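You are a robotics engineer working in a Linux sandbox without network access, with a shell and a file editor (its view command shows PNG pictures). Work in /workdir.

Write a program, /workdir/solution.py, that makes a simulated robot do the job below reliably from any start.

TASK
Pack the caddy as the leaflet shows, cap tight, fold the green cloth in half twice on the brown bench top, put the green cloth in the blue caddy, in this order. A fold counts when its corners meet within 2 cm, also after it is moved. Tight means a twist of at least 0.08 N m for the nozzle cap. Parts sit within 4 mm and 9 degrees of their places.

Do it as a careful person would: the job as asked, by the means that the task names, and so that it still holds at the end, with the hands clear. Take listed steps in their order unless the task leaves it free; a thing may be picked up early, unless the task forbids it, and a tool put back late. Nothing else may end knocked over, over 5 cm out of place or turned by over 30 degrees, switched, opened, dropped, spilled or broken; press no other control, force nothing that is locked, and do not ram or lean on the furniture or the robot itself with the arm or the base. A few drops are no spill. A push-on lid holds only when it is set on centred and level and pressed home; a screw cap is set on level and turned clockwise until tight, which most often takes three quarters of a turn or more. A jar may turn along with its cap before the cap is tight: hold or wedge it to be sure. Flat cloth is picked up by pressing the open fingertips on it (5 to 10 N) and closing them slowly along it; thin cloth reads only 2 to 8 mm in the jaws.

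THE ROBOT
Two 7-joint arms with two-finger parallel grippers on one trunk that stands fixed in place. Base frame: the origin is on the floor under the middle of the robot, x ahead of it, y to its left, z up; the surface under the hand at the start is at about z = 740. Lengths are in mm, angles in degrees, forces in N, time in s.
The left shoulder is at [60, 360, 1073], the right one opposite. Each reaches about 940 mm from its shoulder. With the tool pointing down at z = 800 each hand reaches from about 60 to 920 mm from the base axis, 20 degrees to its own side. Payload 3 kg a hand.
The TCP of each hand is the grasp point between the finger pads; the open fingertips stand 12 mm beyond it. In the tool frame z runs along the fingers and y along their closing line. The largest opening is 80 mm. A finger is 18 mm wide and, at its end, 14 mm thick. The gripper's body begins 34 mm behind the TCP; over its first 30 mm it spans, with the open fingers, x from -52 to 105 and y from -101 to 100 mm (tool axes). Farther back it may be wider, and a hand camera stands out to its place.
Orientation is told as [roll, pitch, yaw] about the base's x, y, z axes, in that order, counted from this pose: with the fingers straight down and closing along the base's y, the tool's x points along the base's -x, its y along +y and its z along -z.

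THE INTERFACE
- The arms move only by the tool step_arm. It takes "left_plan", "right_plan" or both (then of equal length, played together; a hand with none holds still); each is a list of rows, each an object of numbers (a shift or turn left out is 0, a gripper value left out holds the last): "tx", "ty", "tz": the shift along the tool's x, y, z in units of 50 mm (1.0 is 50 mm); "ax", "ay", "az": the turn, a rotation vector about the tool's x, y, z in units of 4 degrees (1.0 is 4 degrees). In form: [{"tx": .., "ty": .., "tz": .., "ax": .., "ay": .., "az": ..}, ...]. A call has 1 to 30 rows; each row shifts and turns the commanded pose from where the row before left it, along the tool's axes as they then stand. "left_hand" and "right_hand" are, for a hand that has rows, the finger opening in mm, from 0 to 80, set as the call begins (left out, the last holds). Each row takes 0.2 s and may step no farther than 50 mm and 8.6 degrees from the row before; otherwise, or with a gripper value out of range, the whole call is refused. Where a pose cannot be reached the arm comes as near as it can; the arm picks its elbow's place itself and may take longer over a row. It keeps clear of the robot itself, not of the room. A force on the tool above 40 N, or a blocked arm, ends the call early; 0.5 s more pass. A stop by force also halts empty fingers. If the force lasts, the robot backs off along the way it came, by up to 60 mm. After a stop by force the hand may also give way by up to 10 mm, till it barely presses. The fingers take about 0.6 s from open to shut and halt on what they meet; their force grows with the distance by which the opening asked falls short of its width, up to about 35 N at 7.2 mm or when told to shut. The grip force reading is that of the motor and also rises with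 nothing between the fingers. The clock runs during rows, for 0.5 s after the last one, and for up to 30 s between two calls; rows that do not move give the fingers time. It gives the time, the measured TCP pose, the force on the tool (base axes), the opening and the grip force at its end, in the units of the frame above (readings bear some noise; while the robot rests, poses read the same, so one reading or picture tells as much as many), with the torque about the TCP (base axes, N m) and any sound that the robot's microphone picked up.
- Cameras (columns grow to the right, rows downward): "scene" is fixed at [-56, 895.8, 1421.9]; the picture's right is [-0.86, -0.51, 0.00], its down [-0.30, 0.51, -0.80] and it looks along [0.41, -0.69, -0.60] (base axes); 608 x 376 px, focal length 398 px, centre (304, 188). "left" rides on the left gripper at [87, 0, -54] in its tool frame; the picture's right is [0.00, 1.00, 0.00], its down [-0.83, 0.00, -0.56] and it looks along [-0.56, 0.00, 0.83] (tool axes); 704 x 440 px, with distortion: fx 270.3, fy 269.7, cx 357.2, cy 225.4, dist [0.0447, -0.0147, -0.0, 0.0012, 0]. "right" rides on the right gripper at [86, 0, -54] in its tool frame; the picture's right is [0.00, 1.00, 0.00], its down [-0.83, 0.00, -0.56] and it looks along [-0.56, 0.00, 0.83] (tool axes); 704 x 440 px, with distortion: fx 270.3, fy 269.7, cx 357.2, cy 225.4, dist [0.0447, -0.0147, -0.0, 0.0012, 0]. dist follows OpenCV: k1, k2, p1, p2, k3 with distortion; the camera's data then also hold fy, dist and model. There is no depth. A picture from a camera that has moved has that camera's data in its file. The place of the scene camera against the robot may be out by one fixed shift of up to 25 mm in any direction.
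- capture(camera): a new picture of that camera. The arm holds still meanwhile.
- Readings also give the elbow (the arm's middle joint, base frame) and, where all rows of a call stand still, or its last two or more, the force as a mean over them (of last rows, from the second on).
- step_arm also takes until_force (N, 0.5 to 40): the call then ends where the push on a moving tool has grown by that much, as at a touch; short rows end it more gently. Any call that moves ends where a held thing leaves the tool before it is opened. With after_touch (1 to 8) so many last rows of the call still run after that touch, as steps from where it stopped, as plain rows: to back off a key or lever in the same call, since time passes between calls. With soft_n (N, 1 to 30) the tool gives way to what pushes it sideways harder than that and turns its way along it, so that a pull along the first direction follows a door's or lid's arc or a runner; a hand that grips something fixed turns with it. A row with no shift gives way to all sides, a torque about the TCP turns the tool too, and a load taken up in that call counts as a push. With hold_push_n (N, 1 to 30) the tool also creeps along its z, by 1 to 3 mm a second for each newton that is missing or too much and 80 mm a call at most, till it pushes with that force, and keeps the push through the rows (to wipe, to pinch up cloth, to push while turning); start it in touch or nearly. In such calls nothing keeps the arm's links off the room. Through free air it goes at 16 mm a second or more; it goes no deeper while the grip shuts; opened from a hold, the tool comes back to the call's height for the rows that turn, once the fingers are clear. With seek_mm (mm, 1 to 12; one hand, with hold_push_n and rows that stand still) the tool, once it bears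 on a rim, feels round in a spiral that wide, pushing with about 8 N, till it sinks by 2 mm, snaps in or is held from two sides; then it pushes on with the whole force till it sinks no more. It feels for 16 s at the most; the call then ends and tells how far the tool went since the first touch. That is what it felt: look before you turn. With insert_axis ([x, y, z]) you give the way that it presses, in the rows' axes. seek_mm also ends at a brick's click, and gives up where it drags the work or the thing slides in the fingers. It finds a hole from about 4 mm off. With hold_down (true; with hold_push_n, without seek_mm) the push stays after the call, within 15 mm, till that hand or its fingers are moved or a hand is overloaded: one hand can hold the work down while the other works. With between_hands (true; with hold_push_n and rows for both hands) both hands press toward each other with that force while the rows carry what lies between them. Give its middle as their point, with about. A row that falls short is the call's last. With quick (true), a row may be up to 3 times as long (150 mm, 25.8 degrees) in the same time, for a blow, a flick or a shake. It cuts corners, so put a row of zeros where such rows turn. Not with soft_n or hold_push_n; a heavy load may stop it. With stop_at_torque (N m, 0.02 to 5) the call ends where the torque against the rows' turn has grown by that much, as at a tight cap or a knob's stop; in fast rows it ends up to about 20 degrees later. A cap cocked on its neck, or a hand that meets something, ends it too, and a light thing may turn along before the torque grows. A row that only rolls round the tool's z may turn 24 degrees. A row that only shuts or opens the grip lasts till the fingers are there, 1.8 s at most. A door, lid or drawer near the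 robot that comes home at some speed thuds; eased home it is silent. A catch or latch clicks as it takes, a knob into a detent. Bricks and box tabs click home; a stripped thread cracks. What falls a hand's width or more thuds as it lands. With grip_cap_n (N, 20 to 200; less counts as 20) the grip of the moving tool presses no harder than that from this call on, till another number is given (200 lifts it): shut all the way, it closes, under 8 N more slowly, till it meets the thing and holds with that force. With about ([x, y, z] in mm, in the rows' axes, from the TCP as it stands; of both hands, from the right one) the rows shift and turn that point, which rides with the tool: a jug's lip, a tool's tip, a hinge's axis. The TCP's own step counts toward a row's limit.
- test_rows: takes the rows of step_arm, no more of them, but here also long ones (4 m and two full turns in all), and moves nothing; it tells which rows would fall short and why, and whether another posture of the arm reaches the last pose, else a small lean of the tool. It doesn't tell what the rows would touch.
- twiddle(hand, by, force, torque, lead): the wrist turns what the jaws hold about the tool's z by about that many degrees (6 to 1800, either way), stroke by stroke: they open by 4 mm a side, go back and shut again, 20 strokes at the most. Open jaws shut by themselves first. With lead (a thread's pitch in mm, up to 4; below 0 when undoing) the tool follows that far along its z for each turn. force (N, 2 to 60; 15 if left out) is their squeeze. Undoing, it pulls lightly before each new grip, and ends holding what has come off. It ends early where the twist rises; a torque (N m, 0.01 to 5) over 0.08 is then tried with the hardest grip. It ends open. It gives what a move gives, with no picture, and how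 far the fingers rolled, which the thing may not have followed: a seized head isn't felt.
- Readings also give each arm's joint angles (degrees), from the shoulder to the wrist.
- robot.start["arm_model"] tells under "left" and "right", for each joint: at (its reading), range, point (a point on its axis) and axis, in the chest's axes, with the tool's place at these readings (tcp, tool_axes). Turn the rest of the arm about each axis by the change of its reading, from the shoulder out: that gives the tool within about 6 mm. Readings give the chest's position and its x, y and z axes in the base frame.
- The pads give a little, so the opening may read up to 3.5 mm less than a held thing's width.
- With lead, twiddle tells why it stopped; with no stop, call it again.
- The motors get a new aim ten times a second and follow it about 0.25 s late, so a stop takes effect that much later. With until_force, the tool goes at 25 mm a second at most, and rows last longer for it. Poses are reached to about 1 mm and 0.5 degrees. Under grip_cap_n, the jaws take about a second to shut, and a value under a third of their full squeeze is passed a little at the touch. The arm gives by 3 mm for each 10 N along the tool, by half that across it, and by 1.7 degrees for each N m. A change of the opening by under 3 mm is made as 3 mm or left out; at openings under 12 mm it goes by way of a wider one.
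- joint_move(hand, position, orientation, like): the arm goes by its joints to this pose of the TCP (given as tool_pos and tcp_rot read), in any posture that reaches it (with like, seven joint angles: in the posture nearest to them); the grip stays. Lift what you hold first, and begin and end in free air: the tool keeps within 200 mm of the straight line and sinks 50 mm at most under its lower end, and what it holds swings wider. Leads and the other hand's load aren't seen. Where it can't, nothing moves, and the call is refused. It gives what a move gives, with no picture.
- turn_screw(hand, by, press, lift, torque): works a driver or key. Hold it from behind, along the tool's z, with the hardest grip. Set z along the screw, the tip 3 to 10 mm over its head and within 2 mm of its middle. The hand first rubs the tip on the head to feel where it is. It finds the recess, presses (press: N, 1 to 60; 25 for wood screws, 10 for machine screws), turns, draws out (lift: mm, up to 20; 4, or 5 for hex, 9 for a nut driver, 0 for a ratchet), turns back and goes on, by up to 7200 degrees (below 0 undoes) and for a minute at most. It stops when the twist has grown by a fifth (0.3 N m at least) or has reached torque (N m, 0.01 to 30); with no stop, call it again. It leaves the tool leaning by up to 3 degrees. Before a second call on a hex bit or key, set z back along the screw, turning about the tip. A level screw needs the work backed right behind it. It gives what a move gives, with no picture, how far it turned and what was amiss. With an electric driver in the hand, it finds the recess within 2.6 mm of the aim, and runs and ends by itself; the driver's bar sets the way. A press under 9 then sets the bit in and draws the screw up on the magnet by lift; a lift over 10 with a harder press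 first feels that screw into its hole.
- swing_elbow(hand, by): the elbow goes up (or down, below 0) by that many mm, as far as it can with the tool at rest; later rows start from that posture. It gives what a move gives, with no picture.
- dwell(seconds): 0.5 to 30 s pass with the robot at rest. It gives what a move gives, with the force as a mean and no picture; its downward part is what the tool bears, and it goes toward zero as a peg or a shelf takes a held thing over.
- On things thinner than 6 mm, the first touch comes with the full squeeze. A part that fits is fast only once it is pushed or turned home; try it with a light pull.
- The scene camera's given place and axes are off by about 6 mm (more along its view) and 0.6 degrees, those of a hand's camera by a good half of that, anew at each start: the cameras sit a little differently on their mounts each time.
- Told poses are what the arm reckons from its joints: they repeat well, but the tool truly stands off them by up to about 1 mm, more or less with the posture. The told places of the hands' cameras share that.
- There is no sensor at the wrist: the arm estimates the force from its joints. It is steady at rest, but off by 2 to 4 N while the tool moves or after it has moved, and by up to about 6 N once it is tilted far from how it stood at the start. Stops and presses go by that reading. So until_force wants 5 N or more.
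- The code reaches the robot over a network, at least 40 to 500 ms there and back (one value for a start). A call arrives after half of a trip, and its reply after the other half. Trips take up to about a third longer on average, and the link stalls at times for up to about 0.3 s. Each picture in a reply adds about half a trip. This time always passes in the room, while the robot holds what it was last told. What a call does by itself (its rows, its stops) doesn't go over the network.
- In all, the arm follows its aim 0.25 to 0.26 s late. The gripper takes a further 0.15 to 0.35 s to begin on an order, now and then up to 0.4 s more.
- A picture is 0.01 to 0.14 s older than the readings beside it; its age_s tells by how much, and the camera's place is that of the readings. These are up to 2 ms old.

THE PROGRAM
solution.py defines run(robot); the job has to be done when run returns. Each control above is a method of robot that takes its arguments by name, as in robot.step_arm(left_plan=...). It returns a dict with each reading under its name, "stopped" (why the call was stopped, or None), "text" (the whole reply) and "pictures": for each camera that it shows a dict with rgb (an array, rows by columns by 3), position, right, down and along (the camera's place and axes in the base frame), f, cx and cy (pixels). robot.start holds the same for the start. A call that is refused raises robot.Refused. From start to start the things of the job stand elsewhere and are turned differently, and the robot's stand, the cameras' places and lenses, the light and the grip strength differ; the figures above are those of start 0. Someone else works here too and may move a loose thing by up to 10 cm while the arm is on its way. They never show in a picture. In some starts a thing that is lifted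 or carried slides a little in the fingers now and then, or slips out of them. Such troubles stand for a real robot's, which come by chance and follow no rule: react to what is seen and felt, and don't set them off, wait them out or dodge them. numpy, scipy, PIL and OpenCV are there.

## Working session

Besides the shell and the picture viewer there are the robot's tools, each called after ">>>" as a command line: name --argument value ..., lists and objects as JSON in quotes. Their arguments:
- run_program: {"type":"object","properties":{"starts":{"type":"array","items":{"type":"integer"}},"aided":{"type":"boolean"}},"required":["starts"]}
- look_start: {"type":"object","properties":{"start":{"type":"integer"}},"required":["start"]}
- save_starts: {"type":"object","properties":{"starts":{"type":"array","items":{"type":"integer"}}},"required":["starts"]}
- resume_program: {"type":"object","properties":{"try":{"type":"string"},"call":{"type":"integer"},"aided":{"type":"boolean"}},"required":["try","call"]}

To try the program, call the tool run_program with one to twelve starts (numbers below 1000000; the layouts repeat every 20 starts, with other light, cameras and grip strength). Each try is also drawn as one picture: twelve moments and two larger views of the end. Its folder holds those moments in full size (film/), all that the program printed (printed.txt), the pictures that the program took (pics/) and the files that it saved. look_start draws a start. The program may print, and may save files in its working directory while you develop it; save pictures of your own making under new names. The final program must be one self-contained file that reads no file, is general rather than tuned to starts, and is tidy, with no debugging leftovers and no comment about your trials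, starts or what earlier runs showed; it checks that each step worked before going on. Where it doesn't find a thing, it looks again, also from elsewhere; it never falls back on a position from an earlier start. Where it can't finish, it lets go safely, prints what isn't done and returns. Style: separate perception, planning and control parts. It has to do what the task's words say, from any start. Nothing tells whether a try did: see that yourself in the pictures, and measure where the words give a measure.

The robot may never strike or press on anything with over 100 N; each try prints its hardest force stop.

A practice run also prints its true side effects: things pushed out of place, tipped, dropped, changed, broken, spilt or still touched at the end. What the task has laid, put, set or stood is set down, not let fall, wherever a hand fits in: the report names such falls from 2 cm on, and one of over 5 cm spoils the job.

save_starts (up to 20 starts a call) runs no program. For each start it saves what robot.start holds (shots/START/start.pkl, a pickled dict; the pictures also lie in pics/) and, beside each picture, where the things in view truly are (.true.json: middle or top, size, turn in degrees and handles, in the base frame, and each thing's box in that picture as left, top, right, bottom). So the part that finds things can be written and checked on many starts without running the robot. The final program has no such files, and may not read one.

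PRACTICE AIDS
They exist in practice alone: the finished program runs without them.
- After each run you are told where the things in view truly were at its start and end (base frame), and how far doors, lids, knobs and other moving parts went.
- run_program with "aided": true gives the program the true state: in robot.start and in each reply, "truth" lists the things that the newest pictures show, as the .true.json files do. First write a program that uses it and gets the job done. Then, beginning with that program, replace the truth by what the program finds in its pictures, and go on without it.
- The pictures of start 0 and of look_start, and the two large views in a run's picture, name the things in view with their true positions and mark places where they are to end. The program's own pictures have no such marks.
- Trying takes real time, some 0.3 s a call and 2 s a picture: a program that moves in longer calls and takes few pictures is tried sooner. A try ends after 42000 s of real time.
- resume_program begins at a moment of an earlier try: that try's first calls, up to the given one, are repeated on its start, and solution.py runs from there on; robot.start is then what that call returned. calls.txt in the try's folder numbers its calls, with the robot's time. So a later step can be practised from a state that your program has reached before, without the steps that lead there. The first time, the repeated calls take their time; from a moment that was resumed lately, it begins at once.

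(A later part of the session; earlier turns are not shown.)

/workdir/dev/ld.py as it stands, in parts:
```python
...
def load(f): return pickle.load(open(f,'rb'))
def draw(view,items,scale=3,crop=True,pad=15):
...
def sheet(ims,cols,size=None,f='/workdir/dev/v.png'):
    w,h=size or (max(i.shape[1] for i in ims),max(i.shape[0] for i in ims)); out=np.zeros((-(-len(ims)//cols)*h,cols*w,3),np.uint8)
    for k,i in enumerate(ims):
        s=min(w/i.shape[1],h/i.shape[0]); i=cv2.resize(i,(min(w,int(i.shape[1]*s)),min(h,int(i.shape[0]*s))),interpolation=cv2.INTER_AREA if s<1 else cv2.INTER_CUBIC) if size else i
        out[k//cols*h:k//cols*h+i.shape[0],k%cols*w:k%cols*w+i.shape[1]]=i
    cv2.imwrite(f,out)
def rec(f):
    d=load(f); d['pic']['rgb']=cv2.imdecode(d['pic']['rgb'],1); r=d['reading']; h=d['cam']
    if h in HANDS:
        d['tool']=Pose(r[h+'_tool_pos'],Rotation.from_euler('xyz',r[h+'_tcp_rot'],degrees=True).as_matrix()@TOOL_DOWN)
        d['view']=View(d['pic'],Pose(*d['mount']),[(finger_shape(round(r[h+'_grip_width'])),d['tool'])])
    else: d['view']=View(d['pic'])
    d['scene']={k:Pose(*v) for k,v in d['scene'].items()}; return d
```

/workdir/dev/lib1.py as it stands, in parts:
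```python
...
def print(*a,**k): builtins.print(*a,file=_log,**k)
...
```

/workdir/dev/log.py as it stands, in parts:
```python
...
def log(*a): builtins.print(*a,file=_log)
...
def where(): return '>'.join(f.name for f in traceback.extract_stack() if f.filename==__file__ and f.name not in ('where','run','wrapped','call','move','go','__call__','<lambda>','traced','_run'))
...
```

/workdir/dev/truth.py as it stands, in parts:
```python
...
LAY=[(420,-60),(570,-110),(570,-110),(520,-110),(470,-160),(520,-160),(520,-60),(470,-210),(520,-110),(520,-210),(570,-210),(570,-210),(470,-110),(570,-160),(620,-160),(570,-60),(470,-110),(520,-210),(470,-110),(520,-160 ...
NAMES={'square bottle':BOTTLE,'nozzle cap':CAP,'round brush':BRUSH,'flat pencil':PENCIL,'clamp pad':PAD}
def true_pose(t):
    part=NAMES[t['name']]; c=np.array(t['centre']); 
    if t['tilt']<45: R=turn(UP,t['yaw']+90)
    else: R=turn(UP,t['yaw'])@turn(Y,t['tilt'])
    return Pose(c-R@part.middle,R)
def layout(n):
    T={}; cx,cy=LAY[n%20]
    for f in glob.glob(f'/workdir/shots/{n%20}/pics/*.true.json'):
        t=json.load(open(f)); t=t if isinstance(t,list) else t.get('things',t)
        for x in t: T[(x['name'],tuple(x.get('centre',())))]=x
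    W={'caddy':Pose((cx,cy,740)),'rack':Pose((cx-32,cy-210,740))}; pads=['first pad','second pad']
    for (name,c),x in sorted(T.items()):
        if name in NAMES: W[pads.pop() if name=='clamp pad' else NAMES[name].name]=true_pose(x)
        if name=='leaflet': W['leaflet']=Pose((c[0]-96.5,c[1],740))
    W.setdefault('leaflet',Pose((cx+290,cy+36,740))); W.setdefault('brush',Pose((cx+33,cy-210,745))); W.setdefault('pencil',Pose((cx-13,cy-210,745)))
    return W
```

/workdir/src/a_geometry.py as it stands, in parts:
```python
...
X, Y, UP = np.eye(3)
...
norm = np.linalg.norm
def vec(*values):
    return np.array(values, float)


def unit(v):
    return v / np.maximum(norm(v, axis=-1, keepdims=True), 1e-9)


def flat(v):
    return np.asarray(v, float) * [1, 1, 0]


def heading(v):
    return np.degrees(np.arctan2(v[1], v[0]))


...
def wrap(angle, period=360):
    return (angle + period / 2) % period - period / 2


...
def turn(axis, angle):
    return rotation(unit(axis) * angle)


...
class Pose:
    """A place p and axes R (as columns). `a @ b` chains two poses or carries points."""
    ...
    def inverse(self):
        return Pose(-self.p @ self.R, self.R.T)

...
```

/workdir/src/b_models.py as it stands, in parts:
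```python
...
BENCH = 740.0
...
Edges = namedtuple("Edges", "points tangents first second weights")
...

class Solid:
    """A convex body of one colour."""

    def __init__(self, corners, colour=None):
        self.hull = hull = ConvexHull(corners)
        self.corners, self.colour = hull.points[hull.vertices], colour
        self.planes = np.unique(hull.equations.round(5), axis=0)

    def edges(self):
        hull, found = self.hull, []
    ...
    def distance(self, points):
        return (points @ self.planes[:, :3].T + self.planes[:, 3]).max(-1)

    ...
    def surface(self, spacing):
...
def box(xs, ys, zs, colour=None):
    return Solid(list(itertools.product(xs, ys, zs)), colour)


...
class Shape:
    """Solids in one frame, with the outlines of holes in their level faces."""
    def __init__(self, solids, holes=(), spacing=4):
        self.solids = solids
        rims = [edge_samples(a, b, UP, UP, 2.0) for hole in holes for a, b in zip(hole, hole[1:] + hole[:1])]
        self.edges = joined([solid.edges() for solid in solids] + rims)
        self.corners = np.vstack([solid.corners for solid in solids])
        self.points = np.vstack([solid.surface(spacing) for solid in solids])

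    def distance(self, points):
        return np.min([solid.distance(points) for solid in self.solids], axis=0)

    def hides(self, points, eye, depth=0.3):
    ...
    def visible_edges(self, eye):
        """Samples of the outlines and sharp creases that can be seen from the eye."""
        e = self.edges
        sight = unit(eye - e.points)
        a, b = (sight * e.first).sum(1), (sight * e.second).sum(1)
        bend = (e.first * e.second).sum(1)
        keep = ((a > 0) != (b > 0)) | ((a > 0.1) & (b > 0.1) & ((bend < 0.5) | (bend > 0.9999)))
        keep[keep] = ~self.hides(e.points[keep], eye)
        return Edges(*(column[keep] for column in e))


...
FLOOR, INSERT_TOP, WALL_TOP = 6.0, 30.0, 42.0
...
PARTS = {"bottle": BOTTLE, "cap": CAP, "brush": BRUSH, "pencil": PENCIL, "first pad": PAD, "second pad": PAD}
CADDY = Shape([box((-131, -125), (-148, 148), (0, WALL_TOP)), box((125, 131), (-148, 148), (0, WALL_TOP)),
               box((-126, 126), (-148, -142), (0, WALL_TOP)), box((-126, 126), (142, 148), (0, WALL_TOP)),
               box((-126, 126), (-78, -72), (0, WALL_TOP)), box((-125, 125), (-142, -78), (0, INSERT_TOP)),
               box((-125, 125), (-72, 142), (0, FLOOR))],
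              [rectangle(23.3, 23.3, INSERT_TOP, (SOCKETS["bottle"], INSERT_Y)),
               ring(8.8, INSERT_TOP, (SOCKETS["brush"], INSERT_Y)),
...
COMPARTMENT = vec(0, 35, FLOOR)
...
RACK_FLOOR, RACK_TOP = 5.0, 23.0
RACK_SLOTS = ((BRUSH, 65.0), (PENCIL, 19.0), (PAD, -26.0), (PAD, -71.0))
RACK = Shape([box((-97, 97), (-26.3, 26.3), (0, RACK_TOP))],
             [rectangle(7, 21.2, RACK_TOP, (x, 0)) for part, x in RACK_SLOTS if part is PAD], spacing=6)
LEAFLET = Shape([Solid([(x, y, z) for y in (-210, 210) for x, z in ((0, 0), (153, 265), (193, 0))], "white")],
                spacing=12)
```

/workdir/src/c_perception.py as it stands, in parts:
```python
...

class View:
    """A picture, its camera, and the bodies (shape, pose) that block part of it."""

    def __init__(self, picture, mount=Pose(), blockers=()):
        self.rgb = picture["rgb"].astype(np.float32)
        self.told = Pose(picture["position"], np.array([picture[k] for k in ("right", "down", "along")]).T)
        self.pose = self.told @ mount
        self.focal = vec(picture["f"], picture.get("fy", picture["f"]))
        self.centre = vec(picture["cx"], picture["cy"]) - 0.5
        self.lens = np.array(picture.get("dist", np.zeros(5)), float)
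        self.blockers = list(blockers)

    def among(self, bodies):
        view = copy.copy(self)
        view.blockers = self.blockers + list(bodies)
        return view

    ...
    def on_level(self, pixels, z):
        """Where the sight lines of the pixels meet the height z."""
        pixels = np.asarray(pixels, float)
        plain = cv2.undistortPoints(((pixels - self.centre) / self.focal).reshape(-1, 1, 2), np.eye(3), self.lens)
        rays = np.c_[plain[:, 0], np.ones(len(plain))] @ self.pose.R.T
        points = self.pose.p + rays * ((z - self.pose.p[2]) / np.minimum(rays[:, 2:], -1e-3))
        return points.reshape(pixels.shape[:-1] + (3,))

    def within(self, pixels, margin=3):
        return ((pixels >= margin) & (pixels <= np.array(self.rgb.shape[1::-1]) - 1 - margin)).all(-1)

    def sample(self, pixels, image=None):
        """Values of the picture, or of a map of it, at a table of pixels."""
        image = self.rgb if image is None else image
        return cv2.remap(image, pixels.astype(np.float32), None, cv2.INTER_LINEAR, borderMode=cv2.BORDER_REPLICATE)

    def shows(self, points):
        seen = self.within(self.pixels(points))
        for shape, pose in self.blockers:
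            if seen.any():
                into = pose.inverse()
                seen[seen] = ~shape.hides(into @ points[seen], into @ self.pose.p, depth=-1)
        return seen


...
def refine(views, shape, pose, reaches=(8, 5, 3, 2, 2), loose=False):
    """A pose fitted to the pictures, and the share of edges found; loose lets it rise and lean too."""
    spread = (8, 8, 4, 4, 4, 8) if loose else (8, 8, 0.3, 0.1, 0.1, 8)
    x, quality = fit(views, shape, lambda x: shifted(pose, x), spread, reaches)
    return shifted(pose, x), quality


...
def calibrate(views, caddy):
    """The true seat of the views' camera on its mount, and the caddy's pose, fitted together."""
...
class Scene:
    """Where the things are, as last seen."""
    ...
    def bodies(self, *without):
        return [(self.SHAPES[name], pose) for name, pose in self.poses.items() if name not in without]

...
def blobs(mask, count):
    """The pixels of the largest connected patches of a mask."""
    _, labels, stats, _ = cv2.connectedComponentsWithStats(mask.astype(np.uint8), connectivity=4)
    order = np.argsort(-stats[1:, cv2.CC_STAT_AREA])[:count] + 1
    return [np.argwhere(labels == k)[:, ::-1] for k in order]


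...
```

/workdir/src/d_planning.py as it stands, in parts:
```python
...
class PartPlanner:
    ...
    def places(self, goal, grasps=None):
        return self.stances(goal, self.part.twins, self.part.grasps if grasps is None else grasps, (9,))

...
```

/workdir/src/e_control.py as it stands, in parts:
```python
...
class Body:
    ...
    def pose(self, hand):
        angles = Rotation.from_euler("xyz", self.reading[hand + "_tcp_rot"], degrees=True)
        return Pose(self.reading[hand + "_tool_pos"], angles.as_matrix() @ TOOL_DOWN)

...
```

View /workdir/dev/v.png

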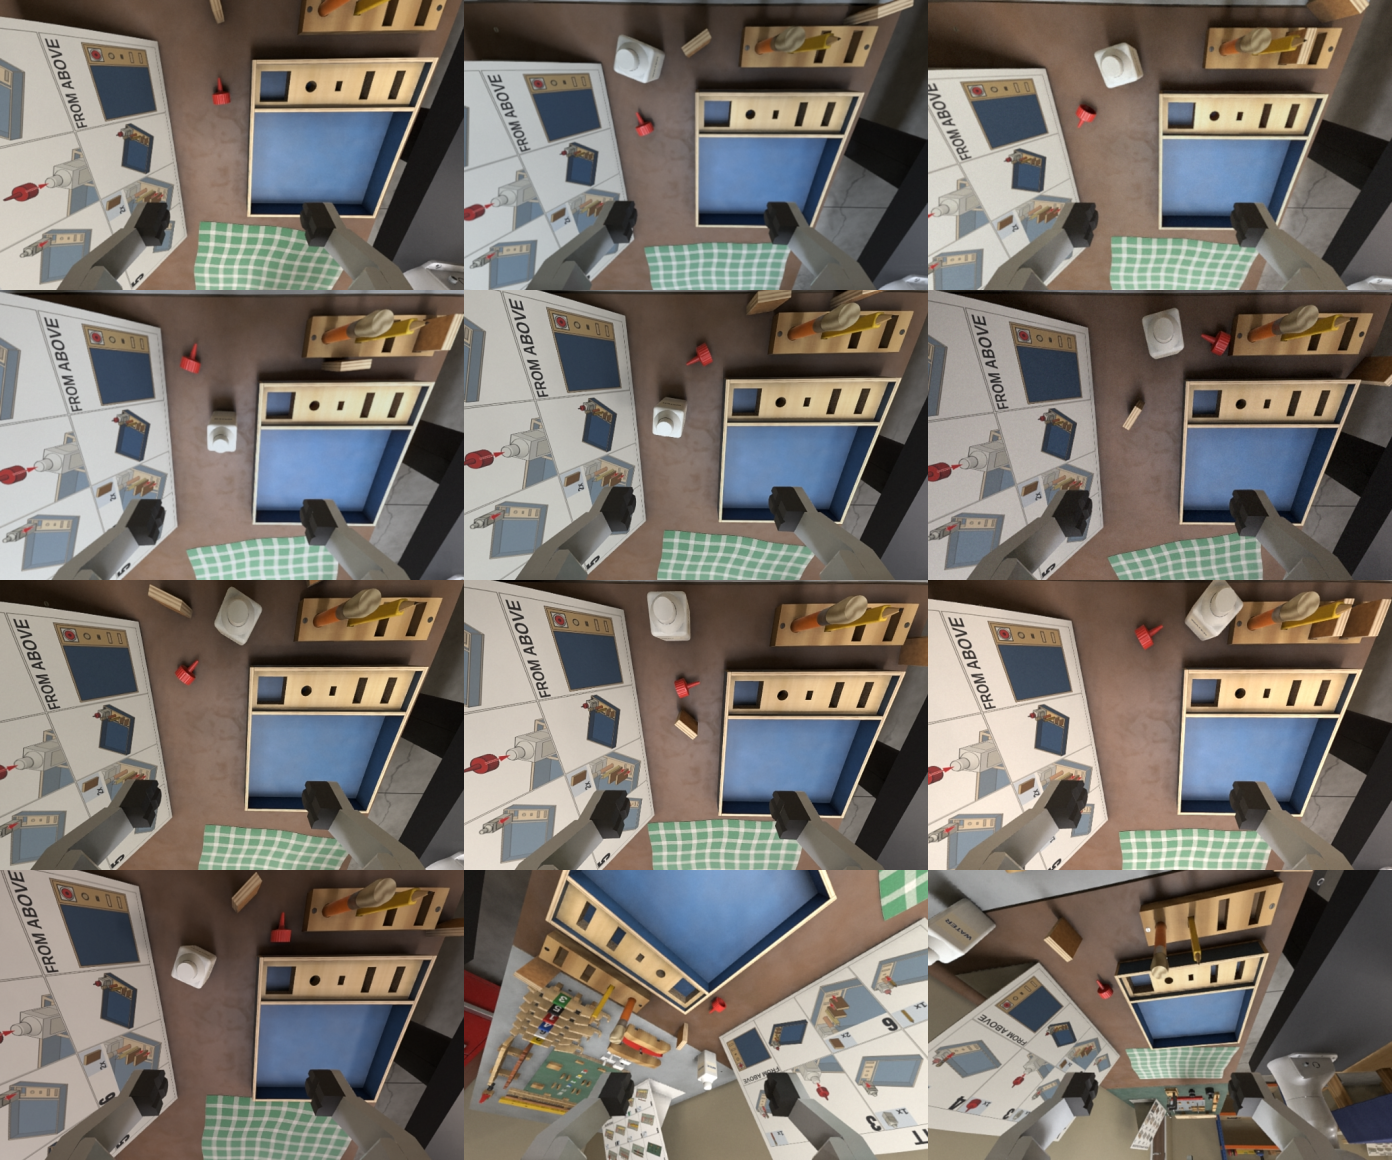

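```bash
cd /workdir; cat > dev/t5.py <<'E'
exec(open('/workdir/dev/ld.py').read())
exec(open('/workdir/dev/truth.py').read())
ims=[]
for n in range(200,210):
    d=rec(f'runs/036_start{n}/v000.pkl'); view=d['view']
    red, green, blue = cv2.GaussianBlur(view.rgb, (0, 0), 1).transpose(2, 0, 1) + 2
    out=[]
    for pixels in blobs((blue > 1.4 * red) & (blue > 1.1 * green), 3):
        outline = view.on_level(cv2.convexHull(pixels)[:, 0], BENCH + WALL_TOP)
        (x, y), size, angle = cv2.minAreaRect(outline[:, :2].astype(np.float32))
        if min(size) > 120 and max(size) < 330:
            g=[refine([view], CADDY, Pose((x, y, BENCH), turn(UP, yaw)) @ Pose(-flat(COMPARTMENT)), (12, 8, 5, 3, 2), loose=True) for yaw in angle+np.arange(4)*90]
            out.append((vec(x,y-35)-LAY[n%20],np.round(size),round(angle),[round(float(q),2) for _,q in g]))
    print(n,out)
    if n in (200,201): ims.append(draw(view,[(CADDY,Pose((*LAY[n%20],740)))],1,False))
sheet(ims,2)
E
python3 dev/t5.py
```

```text
200 [(array([23.06,  0.89]), array([196., 208.]), 0, [0.39, 0.18, 0.35, 0.48])]
201 [(array([ 6.96, -0.46]), array([205., 240.]), 89, [0.18, 0.33, 0.19, 0.84])]
202 [(array([ 2.26, -4.  ]), array([205., 242.]), 90, [0.17, 0.35, 0.16, 0.86])]
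203 [(array([ 1.23, -1.43]), array([208., 245.]), 90, [0.18, 0.35, 0.18, 0.89])]
204 [(array([ 0.36, -0.42]), array([244., 207.]), 0, [0.94, 0.18, 0.23, 0.31])]
205 [(array([-3.15, -1.66]), array([208., 244.]), 90, [0.16, 0.39, 0.19, 0.93])]
206 [(array([-2.31,  2.02]), array([209., 244.]), 90, [0.16, 0.24, 0.18, 0.92])]
207 [(array([ 1.24, -0.59]), array([210., 245.]), 90, [0.19, 0.28, 0.26, 0.93])]
208 [(array([-4.36, -1.55]), array([209., 245.]), 90, [0.17, 0.35, 0.17, 0.92])]
209 [(array([-2.9 , -0.55]), array([242., 208.]), 0, [0.91, 0.18, 0.44, 0.19])]
```

View /workdir/dev/v.png

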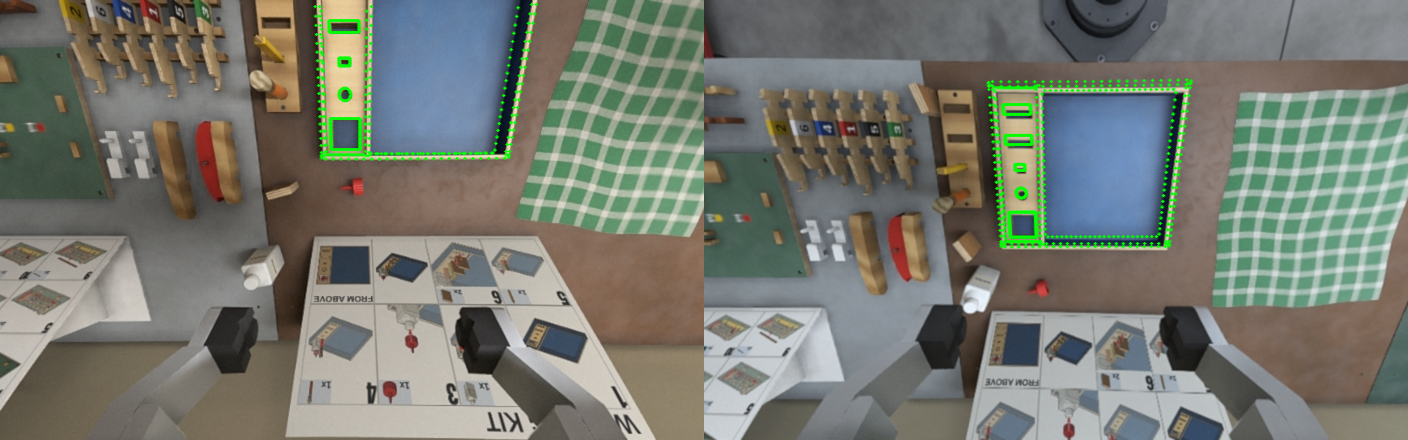

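```bash
cd /workdir; cat > dev/t6.py <<'E'
exec(open('/workdir/dev/ld.py').read())
exec(open('/workdir/dev/truth.py').read())
import matplotlib; matplotlib.use('Agg'); import matplotlib.pyplot as plt
fig,ax=plt.subplots(1,2,figsize=(14,7)); col={'bottle':'c','cap':'r','brush':'orange','pencil':'y','first pad':'g','second pad':'g','bench':'k','grey':'b'}
for n in range(201,210):
    W=layout(n); ds=[rec(f'runs/036_start{n}/v00{k}.pkl') for k in range(1,5)]; views=[d['view'] for d in ds]
    calibrate(views,W['caddy']); sc=Scene(); sc.poses=W
    for v in views:
        for name in col:
            if name in PARTS:
                so=PARTS[name].shape.solids[0]; e=W[name].inverse()@v.pose.p; P=so.surface(5); c=P.mean(0); P=c+(P-c)*.6; P=W[name]@P; vv=v.among(sc.bodies(name))
            else:
                P=W['caddy'].p+np.random.uniform(*(((-170,-250,0),(280,0,0)) if name=='bench' else ((170,-300,0),(300,-265,0))),(200,3)); vv=v.among(sc.bodies())
            P=P[vv.shows(P)]
            if not len(P): continue
            P=P[np.random.permutation(len(P))[:25]]
            r,g,b=np.log(v.sample(v.pixels(P)[None],cv2.GaussianBlur(v.rgb,(0,0),.8))[0].T+6)
            ax[0].plot(r-g,g-b,'.',c=col[name],ms=3); ax[1].plot(g-b,g,'.',c=col[name],ms=3)
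ax[0].grid(); ax[1].grid(); plt.tight_layout(); plt.savefig('dev/v.png',dpi=85)
E
python3 dev/t6.py
```

```text
Traceback (most recent call last):
  File "/workdir/dev/t6.py", line 3, in <module>
    import matplotlib; matplotlib.use('Agg'); import matplotlib.pyplot as plt
    ^^^^^^^^^^^^^^^^^
ModuleNotFoundError: No module named 'matplotlib'
```

View /workdir/dev/v.png

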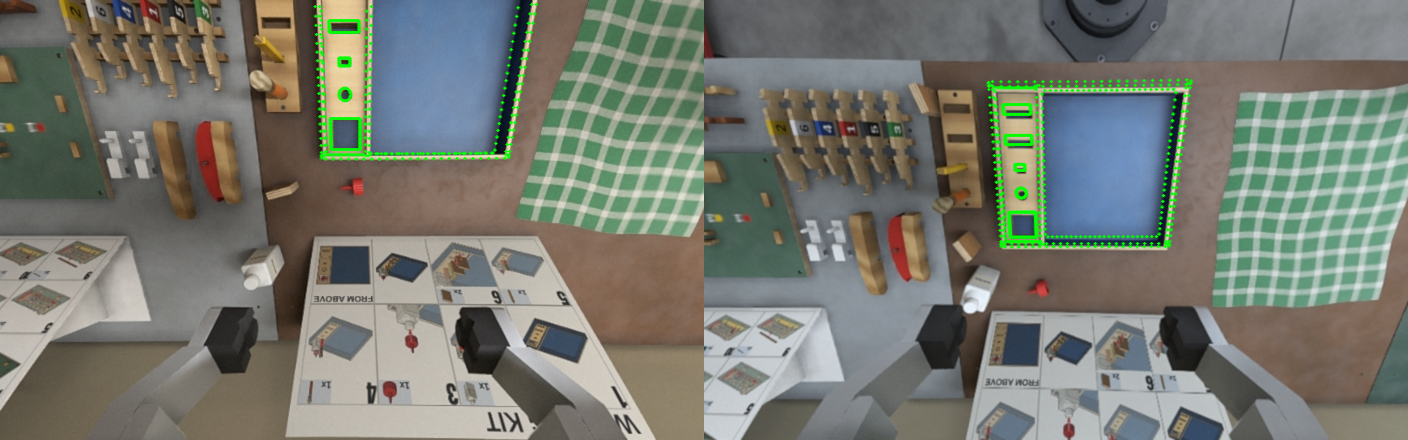

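```bash
cd /workdir; python3 - <<'E'
s=open('dev/t6.py').read()
s=s.replace("import matplotlib; matplotlib.use('Agg'); import matplotlib.pyplot as plt\nfig,ax=plt.subplots(1,2,figsize=(14,7)); col={'bottle':'c','cap':'r','brush':'orange','pencil':'y','first pad':'g','second pad':'g','bench':'k','grey':'b'}",
"""im=np.full((640,760,3),255,np.uint8); col={'bottle':(255,200,0),'cap':(0,0,255),'brush':(0,140,255),'pencil':(0,220,220),'first pad':(0,160,0),'second pad':(0,160,0),'bench':(0,0,0),'grey':(255,0,0)}
pt=lambda a,b:(int(120+a*400),int(520-b*320))
for a in np.arange(-.2,1.7,.2):
    cv2.line(im,pt(a,-.4),pt(a,1.7),(220,220,220)); cv2.line(im,pt(-.3,a),pt(1.7,a),(220,220,220)); cv2.putText(im,'%.1f'%a,pt(a,-.35),0,.4,0); cv2.putText(im,'%.1f'%a,pt(-.29,a),0,.4,0)""")
s=s.replace("ax[0].plot(r-g,g-b,'.',c=col[name],ms=3); ax[1].plot(g-b,g,'.',c=col[name],ms=3)","for a,c in zip(r-g,g-b): cv2.circle(im,pt(a,c),1,col[name],-1)")
s=s[:s.index('ax[0].grid')]+"cv2.imwrite('dev/v.png',im)\n"
open('dev/t6.py','w').write(s)
E
python3 dev/t6.py && echo ok
```

```text
ok
```

View /workdir/dev/v.png

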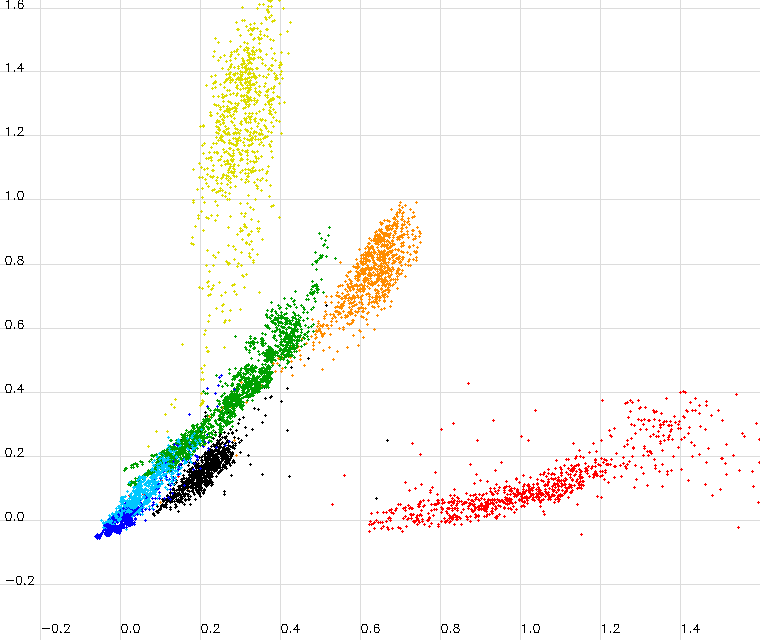

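```bash
cd /workdir; python3 - <<'E'
p='src/c_perception.py'; s=open(p).read()
s=s.replace('''        self.blockers = list(blockers)

''','''        self.blockers, self.maps = list(blockers), {}
        levels = np.log(cv2.GaussianBlur(self.rgb, (0, 0), 0.8) + 6)
        self.chroma = levels[..., :2] - levels[..., 1:]

''')
s=s.replace('''    def shows(self, points):
''','''    def tint(self, colour):
        """A map of how well the pixels agree with a colour."""
        if colour not in self.maps:
            start, end, width = map(np.float32, COLOURS[colour])
            offset, span = self.chroma - start, end - start
            offset -= np.clip(offset @ span / (span @ span), 0, 1)[..., None] * span
            self.maps[colour] = np.exp(-(offset ** 2).sum(2) / (2 * width ** 2))
        return self.maps[colour]

    def edge_map(self, radius):
        """For eight directions, maps of where a lone edge of that direction lies within the radius."""
        if radius not in self.maps:
            levels = np.log(cv2.GaussianBlur(self.rgb, (0, 0), 0.9) + 20)
            gx, gy = (cv2.Sobel(levels, cv2.CV_32F, *order) / 8 for order in ((1, 0), (0, 1)))
            across = np.array([norm(gy * np.cos(a) - gx * np.sin(a), axis=2) for a in np.arange(8) * np.pi / 8])
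            edges = np.clip(across / 0.05 - 0.4, 0, 1) * (across > 0.9 * across.max(0))
            disc = cv2.getStructuringElement(cv2.MORPH_ELLIPSE, (2 * radius + 1,) * 2)
            edges = np.array([cv2.GaussianBlur(cv2.dilate(np.float32(e), disc), (0, 0), radius) for e in edges])
            self.maps[radius] = edges - edges.mean(0)
        return self.maps[radius]

    def shows(self, points):
''')
s=s.replace('''class View:
''','''BENCH_CHROMA = (0.21, 0.13)
COLOURS = {"red": ((0.7, 0.02), (1.7, 0.35), 0.15), "orange": ((0.57, 0.68), (0.74, 1.0), 0.08),
           "yellow": ((0.25, 0.85), (0.37, 1.8), 0.12), "wood": ((0.13, 0.21), (0.5, 0.75), 0.05),
           "white": ((-0.02, -0.02), (0.13, 0.16), 0.04), "brown": ((0.15, 0.07), (0.28, 0.2), 0.04)}


class View:
''',1).replace("\n\n\nBENCH_CHROMA","\n\nBENCH_CHROMA")
s+='''

def balance(views, caddy):
    """Takes the colour cast out of the views, by the bench around the caddy."""
    spots = caddy @ grid((-170, 250), (-200, 200), 10)
    spots = spots[CADDY.distance(caddy.inverse() @ spots) > 15]
    samples = [view.sample(view.pixels(spots[view.among([(CADDY, caddy)]).shows(spots)])[None], view.chroma)[0]
               for view in views]
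    cast = np.float32(np.median(np.vstack(samples), axis=0) - BENCH_CHROMA)
    for view in views:
        view.chroma, view.maps = view.chroma - cast, {}


def grid(xs, ys, step):
    x, y = np.meshgrid(np.arange(*xs, step, float), np.arange(*ys, step, float))
    return np.stack([x.ravel(), y.ravel(), 0 * x.ravel()], 1)


def tinted(views, colour, points):
    """How well a table of points has the colour, over the views that frame them."""
    total, count = 0, 0.5
    for view in views:
        pixels = view.pixels(points)
        inside = view.within(pixels)
        total, count = total + inside * view.sample(pixels, view.tint(colour)), count + inside
    return total / count


def outlined(views, shape, R, places, radius):
    """How well the pictures show the outline of the shape, turned by R, at each of the places."""
    points, tangents, first, second = (column @ R.T for column in shape.sparse_edges[:4])
    total, count = 0, 1
    for view in views:
        sight = unit(view.pose.p - places - points.mean(0))
        owner, edge = np.nonzero(faces_eye(sight @ first.T, sight @ second.T, (first * second).sum(1)))
        spots = places[owner] + points[edge]
        pixels = view.pixels(spots)
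        along = view.pixels(spots + tangents[edge]) - pixels
        inside, weight = view.within(pixels), np.minimum(norm(along, axis=1), 1)
        column, row = (pixels * inside[:, None]).round().astype(int).T
        found = view.edge_map(radius)[(heading(along.T) / 22.5).round().astype(int) % 8, row, column]
        total = total + np.bincount(owner, found * inside * weight, len(places))
        count = count + np.bincount(owner, np.where(inside, 1, 0.3) * weight, len(places))
    return total / count


def search(views, shape, rest, spots, yaws, radius=1, most=6):
    """The likeliest poses of a shape that rests in the given way, with its coloured middle over one of the spots."""
    colour, core = shape.solids[0].colour, rest @ shape.core
    middle = core.mean(0)
    spots = np.vstack([some[tinted(views, colour, some[None] + UP * middle[2])[0] > 0.4]
                       for some in np.array_split(spots, len(spots) // 30000 + 1)])
    found = []
    for yaw in yaws if len(spots) else ():
        pose = Pose(R=turn(UP, yaw)) @ (rest + -flat(middle))
        colours = tinted(views, colour, spots[:, None] + pose @ shape.core).mean(1)
        keep = np.argsort(-colours)[:min((colours > 0.4).sum(), 4000)]
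        if len(keep):
            scores = outlined(views, shape, pose.R, spots[keep] + pose.p, radius) + 0.3 * colours[keep]
            found += [(scores[k], spots[keep[k]], yaw, pose) for k in np.argsort(-scores)[:40]]
    chosen = []
    for _, spot, yaw, pose in sorted(found, key=lambda item: -item[0]):
        if len(chosen) < most and all(norm(spot - s) > 7 * radius or abs(wrap(yaw - y)) > 25 for s, y, _ in chosen):
            chosen.append((spot, yaw, pose + spot))
    return [pose for _, _, pose in chosen]
'''
open(p,'w').write(s)
p='src/b_models.py'; s=open(p).read()
s=s.replace('''        self.points = np.vstack([solid.surface(spacing) for solid in solids])
''','''        self.points = np.vstack([solid.surface(spacing) for solid in solids])
        self.sparse_edges = Edges(*(column[::int(len(column) / 160) + 1] for column in self.edges))
        low, high = solids[0].corners.min(0), solids[0].corners.max(0)
        self.core = low + (high - low) * list(itertools.product((0.25, 0.75), (0.25, 0.75), (0.15, 0.5, 0.85)))
''')
s=s.replace('''        a, b = (sight * e.first).sum(1), (sight * e.second).sum(1)
        bend = (e.first * e.second).sum(1)
        keep = ((a > 0) != (b > 0)) | ((a > 0.1) & (b > 0.1) & ((bend < 0.5) | (bend > 0.9999)))
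''','''        keep = faces_eye((sight * e.first).sum(1), (sight * e.second).sum(1), (e.first * e.second).sum(1))
''')
s=s.replace('''class Solid:
''','''def faces_eye(a, b, bend):
    """Whether an edge shows, by the cosines of its two faces toward the eye and toward each other."""
    return ((a > 0) != (b > 0)) | ((a > 0.1) & (b > 0.1) & ((bend < 0.5) | (bend > 0.9999)))


class Solid:
''')
s=s.replace("RACK = Shape([box((-97, 97), (-26.3, 26.3), (0, RACK_TOP))],","RACK = Shape([box((-97, 97), (-26.3, 26.3), (0, RACK_TOP), \"wood\")],")
open(p,'w').write(s)
E
cat > dev/t7.py <<'E'
exec(open('/workdir/dev/ld.py').read())
exec(open('/workdir/dev/truth.py').read())
for n in map(int,sys.argv[2:]):
    W=layout(n); views=[rec(f'runs/036_start{n}/v00{k}.pkl')['view'] for k in range(0,5)]
    m,caddy,q=calibrate(views,W['caddy']); balance(views,caddy); print(n,m.p,caddy.p-W['caddy'].p,round(q,2))
    spots=caddy@grid((-180,400),(-400,200),3); spots[:,2]=740
    for name in sys.argv[1].split(','):
        t=time.time(); out=[]
        if name=='rack': C=search(views,RACK,Pose(),caddy@grid((-180,400),(-400,200),6),range(-15,16,5),2); shape=RACK; T=[W[name].p]; mid=vec(0,0,0)
        elif name=='leaflet': C=search(views,LEAFLET,Pose(),caddy@grid((250,520),(-250,250),8),range(-15,16,3),3); shape=LEAFLET; T=[W[name].p]; mid=vec(0,0,0)
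        else:
            part=PARTS[name]; shape=part.shape; mid=part.middle; T=[W[k]@mid for k in PARTS if PARTS[k] is part]; rest=part.rests[0]
            sp=spots+UP*5*(RACK.distance(W['rack'].inverse()@(spots+UP*5))<0)[:,None]
            C=search(views,shape,rest,sp,range(0,{'bottle':90,'cap':360,'brush':1}.get(name,180),15))
        t=time.time()-t
        for c in C:
            p,q=refine([v.among([(CADDY,caddy)]) for v in views],shape,c,(10,6,4,2,2) if name in('rack','leaflet') else (5,3,2,2)); e=min((p@mid-x for x in T),key=norm)
            out.append('%.2f/%.2f %s'%(q,tinted(views,shape.solids[0].colour,(p@shape.core)[None]).mean(),e.round(1).tolist() if norm(e)<9 else int(norm(e))))
        print('  ',name,'%.1fs'%t,' | '.join(out))
E
python3 dev/t7.py "rack,leaflet,bottle,cap,brush,pencil,first pad" 200 203 205
```

```text
200 [ 0.7  -1.58 -5.24] [0.83 0.31 0.14] 0.85
   rack 1.3s 0.81/0.81 [1.1, 0.3, 0.9] | 0.00/0.80 98 | 0.00/0.79 110 | 0.47/0.74 12 | 0.37/0.81 32 | 0.06/0.80 107
   leaflet 2.1s 0.42/0.67 [3.3, 1.5, 0.3] | 0.51/0.66 [4.7, -0.4, 0.4] | 0.21/0.73 46 | 0.19/0.67 70 | 0.18/0.67 103 | 0.25/0.65 10
   bottle 1.7s 0.55/0.85 [2.7, 0.4, 0.1] | 0.50/0.85 [4.9, -0.9, 0.0] | 0.47/0.85 [4.6, -0.8, 0.1] | 0.51/0.85 [3.1, -0.4, 0.0] | 0.44/0.85 [5.7, -0.3, 0.0] | 0.55/0.85 [2.6, 0.3, 0.1]
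   cap 0.3s 0.70/0.85 [1.3, 0.9, 0.0] | 0.54/0.85 24 | 0.63/0.85 [2.0, 1.2, 0.0] | 0.35/0.80 21 | 0.44/0.77 [-4.3, 1.0, -0.0] | 0.31/0.78 20
   brush 0.1s 0.57/0.53 [1.0, 0.4, 0.1]
   pencil 0.1s 0.59/0.79 [1.2, -0.2, -0.0] | 0.58/0.79 [1.1, -0.2, 0.0] | 0.40/0.78 [0.7, -1.1, 0.0] | 0.30/0.69 [-1.0, 1.8, 0.0] | 0.34/0.63 [-0.8, 1.7, 0.1] | 0.36/0.59 [2.0, -2.8, -0.0]
   first pad 5.2s 0.78/0.69 [0.7, 0.6, 0.1] | 0.77/0.69 [0.7, 0.6, 0.1] | 0.77/0.69 [0.7, 0.6, 0.0] | 0.27/0.71 206 | 0.47/0.68 [4.8, 2.7, -0.0] | 0.31/0.66 142
203 [ 2.01 -3.64 -2.45] [-0.65  0.52 -0.15] 0.83
   rack 0.9s 0.64/0.70 [-0.7, 0.3, 0.6] | 0.00/0.51 98 | 0.23/0.80 31 | 0.44/0.57 44 | 0.00/0.49 110 | 0.30/0.74 43
   leaflet 2.0s 0.59/0.65 51 | 0.59/0.65 51 | 0.17/0.67 70 | 0.33/0.58 74 | 0.42/0.69 64 | 0.21/0.64 73
   bottle 1.6s 0.51/0.75 [-0.2, 0.8, 0.0] | 0.51/0.75 [-0.2, 0.8, 0.0] | 0.51/0.75 [-0.2, 0.8, 0.0] | 0.32/0.77 [-0.3, 0.7, -0.1] | 0.26/0.77 [3.4, 3.9, -0.0] | 0.19/0.78 [0.6, 8.4, 0.0]
   cap 0.4s 0.67/0.88 [0.5, 0.5, -0.1] | 0.56/0.88 23 | 0.45/0.85 [2.6, -0.6, -0.0] | 0.40/0.87 [-5.0, 2.4, 0.0] | 0.28/0.85 17 | 0.55/0.87 24
   brush 0.1s 0.54/0.55 [-0.3, 0.7, -0.1]
   pencil 0.1s 0.56/0.68 [-0.5, -0.4, 0.1] | 0.55/0.68 [-0.5, -0.3, 0.1] | 0.39/0.65 [-1.3, -1.0, -0.0] | 0.39/0.59 [-0.5, -0.5, 0.0] | 0.36/0.59 [-0.6, -0.2, 0.0] | 0.30/0.45 10
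   first pad 5.5s 0.64/0.53 [-0.6, 0.5, -0.2] | 0.33/0.42 343 | 0.31/0.71 47 | 0.35/0.52 41 | 0.26/0.42 348 | 0.29/0.71 53
205 [ 2.44  1.76 -1.01] [-1.27  1.27  0.41] 0.84
   rack 1.2s 0.00/0.80 99 | 0.79/0.75 [-0.3, 0.9, 1.1] | 0.00/0.79 110 | 0.37/0.83 31 | 0.45/0.65 14 | 0.19/0.78 101
   leaflet 2.0s 0.57/0.67 47 | 0.33/0.66 50 | 0.44/0.71 256 | 0.21/0.69 64 | 0.44/0.69 65 | 0.32/0.70 44
   bottle 1.7s 0.52/0.82 [0.1, 1.5, 0.2] | 0.38/0.82 [0.2, 2.1, -0.0] | 0.36/0.82 [0.0, 1.7, 0.1] | 0.25/0.83 [3.4, -3.6, -0.0] | 0.17/0.83 9 | 0.28/0.82 [4.4, -2.3, -0.1]
   cap 0.3s 0.75/0.79 [-0.7, 1.3, 0.1] | 0.49/0.79 24 | 0.31/0.69 22 | 0.59/0.79 [0.2, 2.1, 0.0] | 0.27/0.77 19 | 0.36/0.75 19
   brush 0.1s 0.53/0.58 [-0.1, 1.3, 0.1] | 0.31/0.46 [-1.0, 8.3, 0.0]
   pencil 0.1s 0.53/0.77 [-0.2, 0.3, 0.1] | 0.54/0.77 [-0.2, 0.3, 0.1] | 0.39/0.68 [-0.2, 0.1, 0.1] | 0.54/0.76 [-0.1, 0.0, 0.0] | 0.34/0.62 [0.5, -0.1, 0.1] | 0.31/0.57 [1.0, 3.2, 0.0]
   first pad 5.6s 0.83/0.71 [-0.7, 0.5, -0.1] | 0.75/0.58 [-0.6, 1.4, -0.0] | 0.29/0.68 143 | 0.37/0.59 10 | 0.29/0.74 122 | 0.25/0.69 166
```

```bash
cd /workdir; grep pic runs/035_start4/log.txt | awk '{print $3,$4}' | tr '\n' ' '; cat > dev/t8.py <<'E'
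exec(open('/workdir/dev/ld.py').read())
exec(open('/workdir/dev/truth.py').read())
ims=[]
for f,name in (('035_start4/v006','bottle'),('035_start3/v006','bottle'),('035_start4/v008','bottle'),('035_start4/v010','cap'),('035_start3/v010','cap'),('035_start4/v020','brush')):
    d=rec(f'runs/{f}.pkl'); v=d['view']; t=[t for t in d['truth'] if NAMES.get(t['name']) is PARTS[name]][0]; T=true_pose(t)
    p,q=refine([v],PARTS[name].shape,T,(4,3,2,2)); print(f,name,q,p.p-T.p); ims.append(draw(v,[(PARTS[name].shape,p)],5))
sheet(ims,3,(460,520))
E
python3 dev/t8.py
```

```text
v000 look v001 survey>look v002 survey>look v003 survey>look v004 survey>look v005 pack>insert>take>sight>look v006 pack>insert>take>sight>look v007 pack>insert>bring>look v008 pack>insert>look v009 pack>screw_on>take>sight>look v010 pack>screw_on>take>sight>look v011 pack>screw_on>bring>look v012 pack>screw_on>look v013 pack>screw_on>look v014 pack>screw_on>look v015 pack>screw_on>look v016 pack>screw_on>look v017 pack>screw_on>look v018 pack>screw_on>look v019 pack>insert>take>sight>look v020 pack>insert>take>sight>look v021 pack>insert>bring>look v022 pack>insert>look 035_start4/v006 bottle 0.44746334644018937 [-0.07  0.17  0.04]
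035_start3/v006 bottle 0.5087630390585227 [ 0.11  0.06 -0.05]
035_start4/v008 bottle 0.4133367726138847 [-0.25 -0.17  0.23]
035_start4/v010 cap 0.6972257000567919 [-0.46 -0.47  0.  ]
035_start3/v010 cap 0.32945961382147426 [ 0.52  1.46 -0.01]
035_start4/v020 brush 0.5767198920044574 [ 1.02 -0.28 -0.02]
```

View /workdir/dev/v.png

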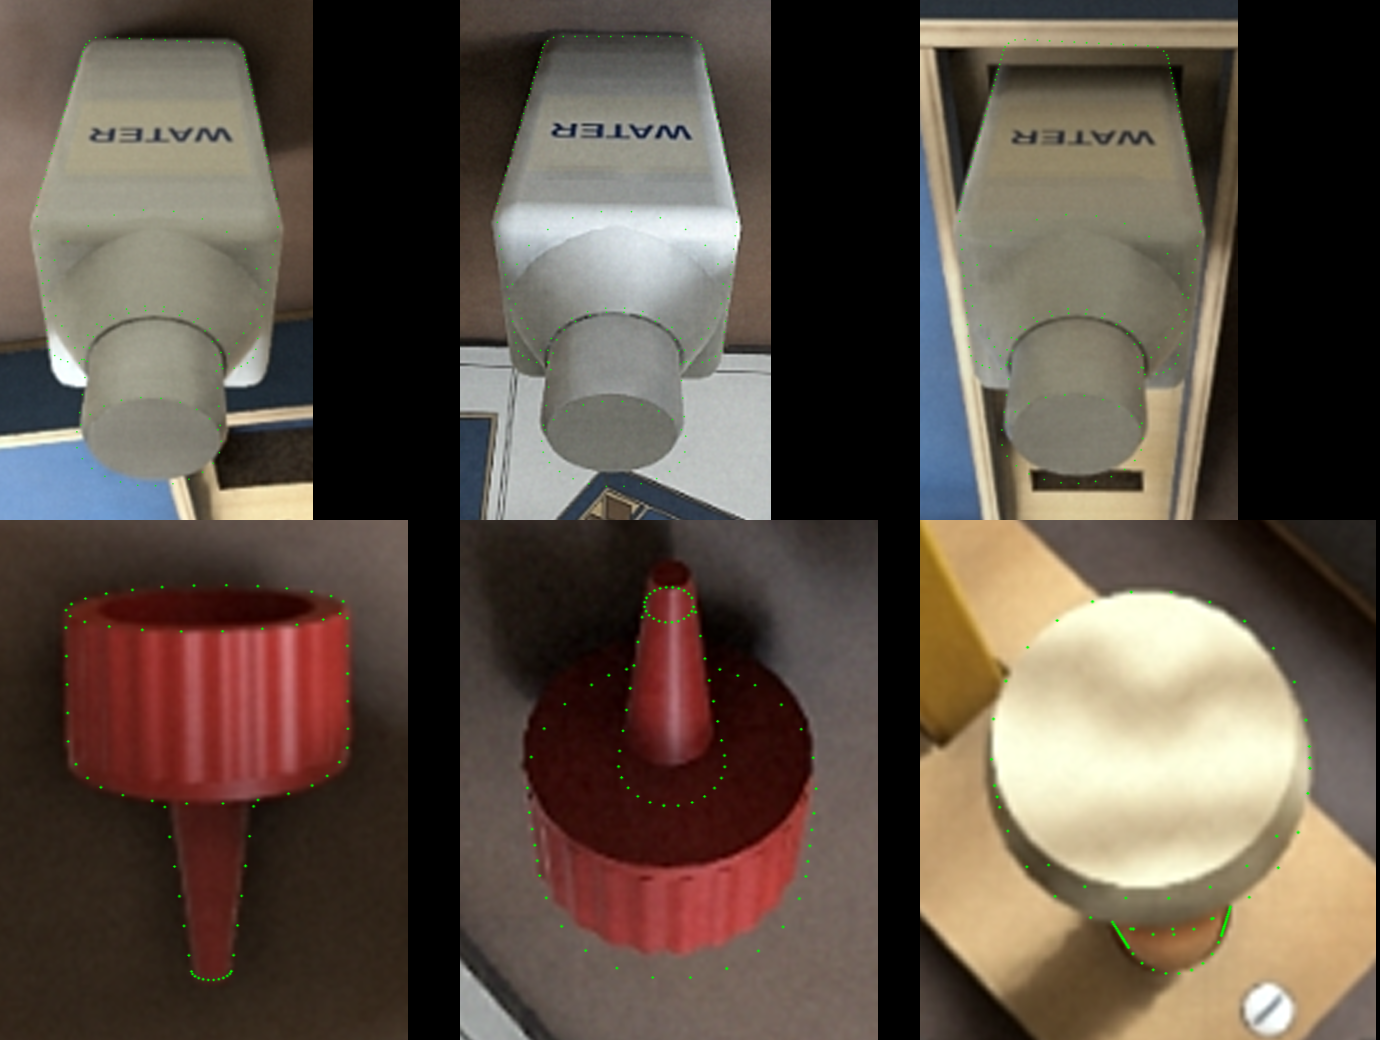

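```bash
cd /workdir; grep calibrate runs/035_start[34]/log.txt | grep -v '#'; cat > dev/t8.py <<'E'
exec(open('/workdir/dev/ld.py').read())
ims=[]
for f in ('035_start4/v002','035_start3/v002','035_start4/v006','035_start3/v010'):
    d=rec(f'runs/{f}.pkl'); v=d['view']; sh=v.blockers[0][0]; v.blockers=[]
    if f.endswith('2'): v.pose=v.told@Pose(*load(f'runs/{f[:-1]}6.pkl')['mount'])
    im=draw(v,[(sh,d['tool'])],5,False); c=v.pixels(d['tool']@vec(0,-d['reading']['right_grip_width']/2-7,0))*5; c=c.astype(int)
    ims.append(im[c[1]-240:c[1]+260,c[0]-280:c[0]+220])
    c=(v.pixels(d['tool']@vec(0,d['reading']['right_grip_width']/2+7,0))*5).astype(int); ims.append(im[c[1]-240:c[1]+260,c[0]-220:c[0]+280])
sheet(ims,4,(360,360))
E
python3 dev/t8.py
```

```text
runs/035_start3/log.txt:calibrate [ 2.4 -1.3 -1.1] [-0.04, 0.08, 0.01] [ 519.9 -109.5  738.6]/[-0.  0.] q0.90 [0.1s]
runs/035_start4/log.txt:calibrate [ 3.5  1.7 -1.1] [0.0, -0.37, 0.02] [ 470.5 -160.   740. ]/[-0.1  0. ] q0.90 [0.1s]
```

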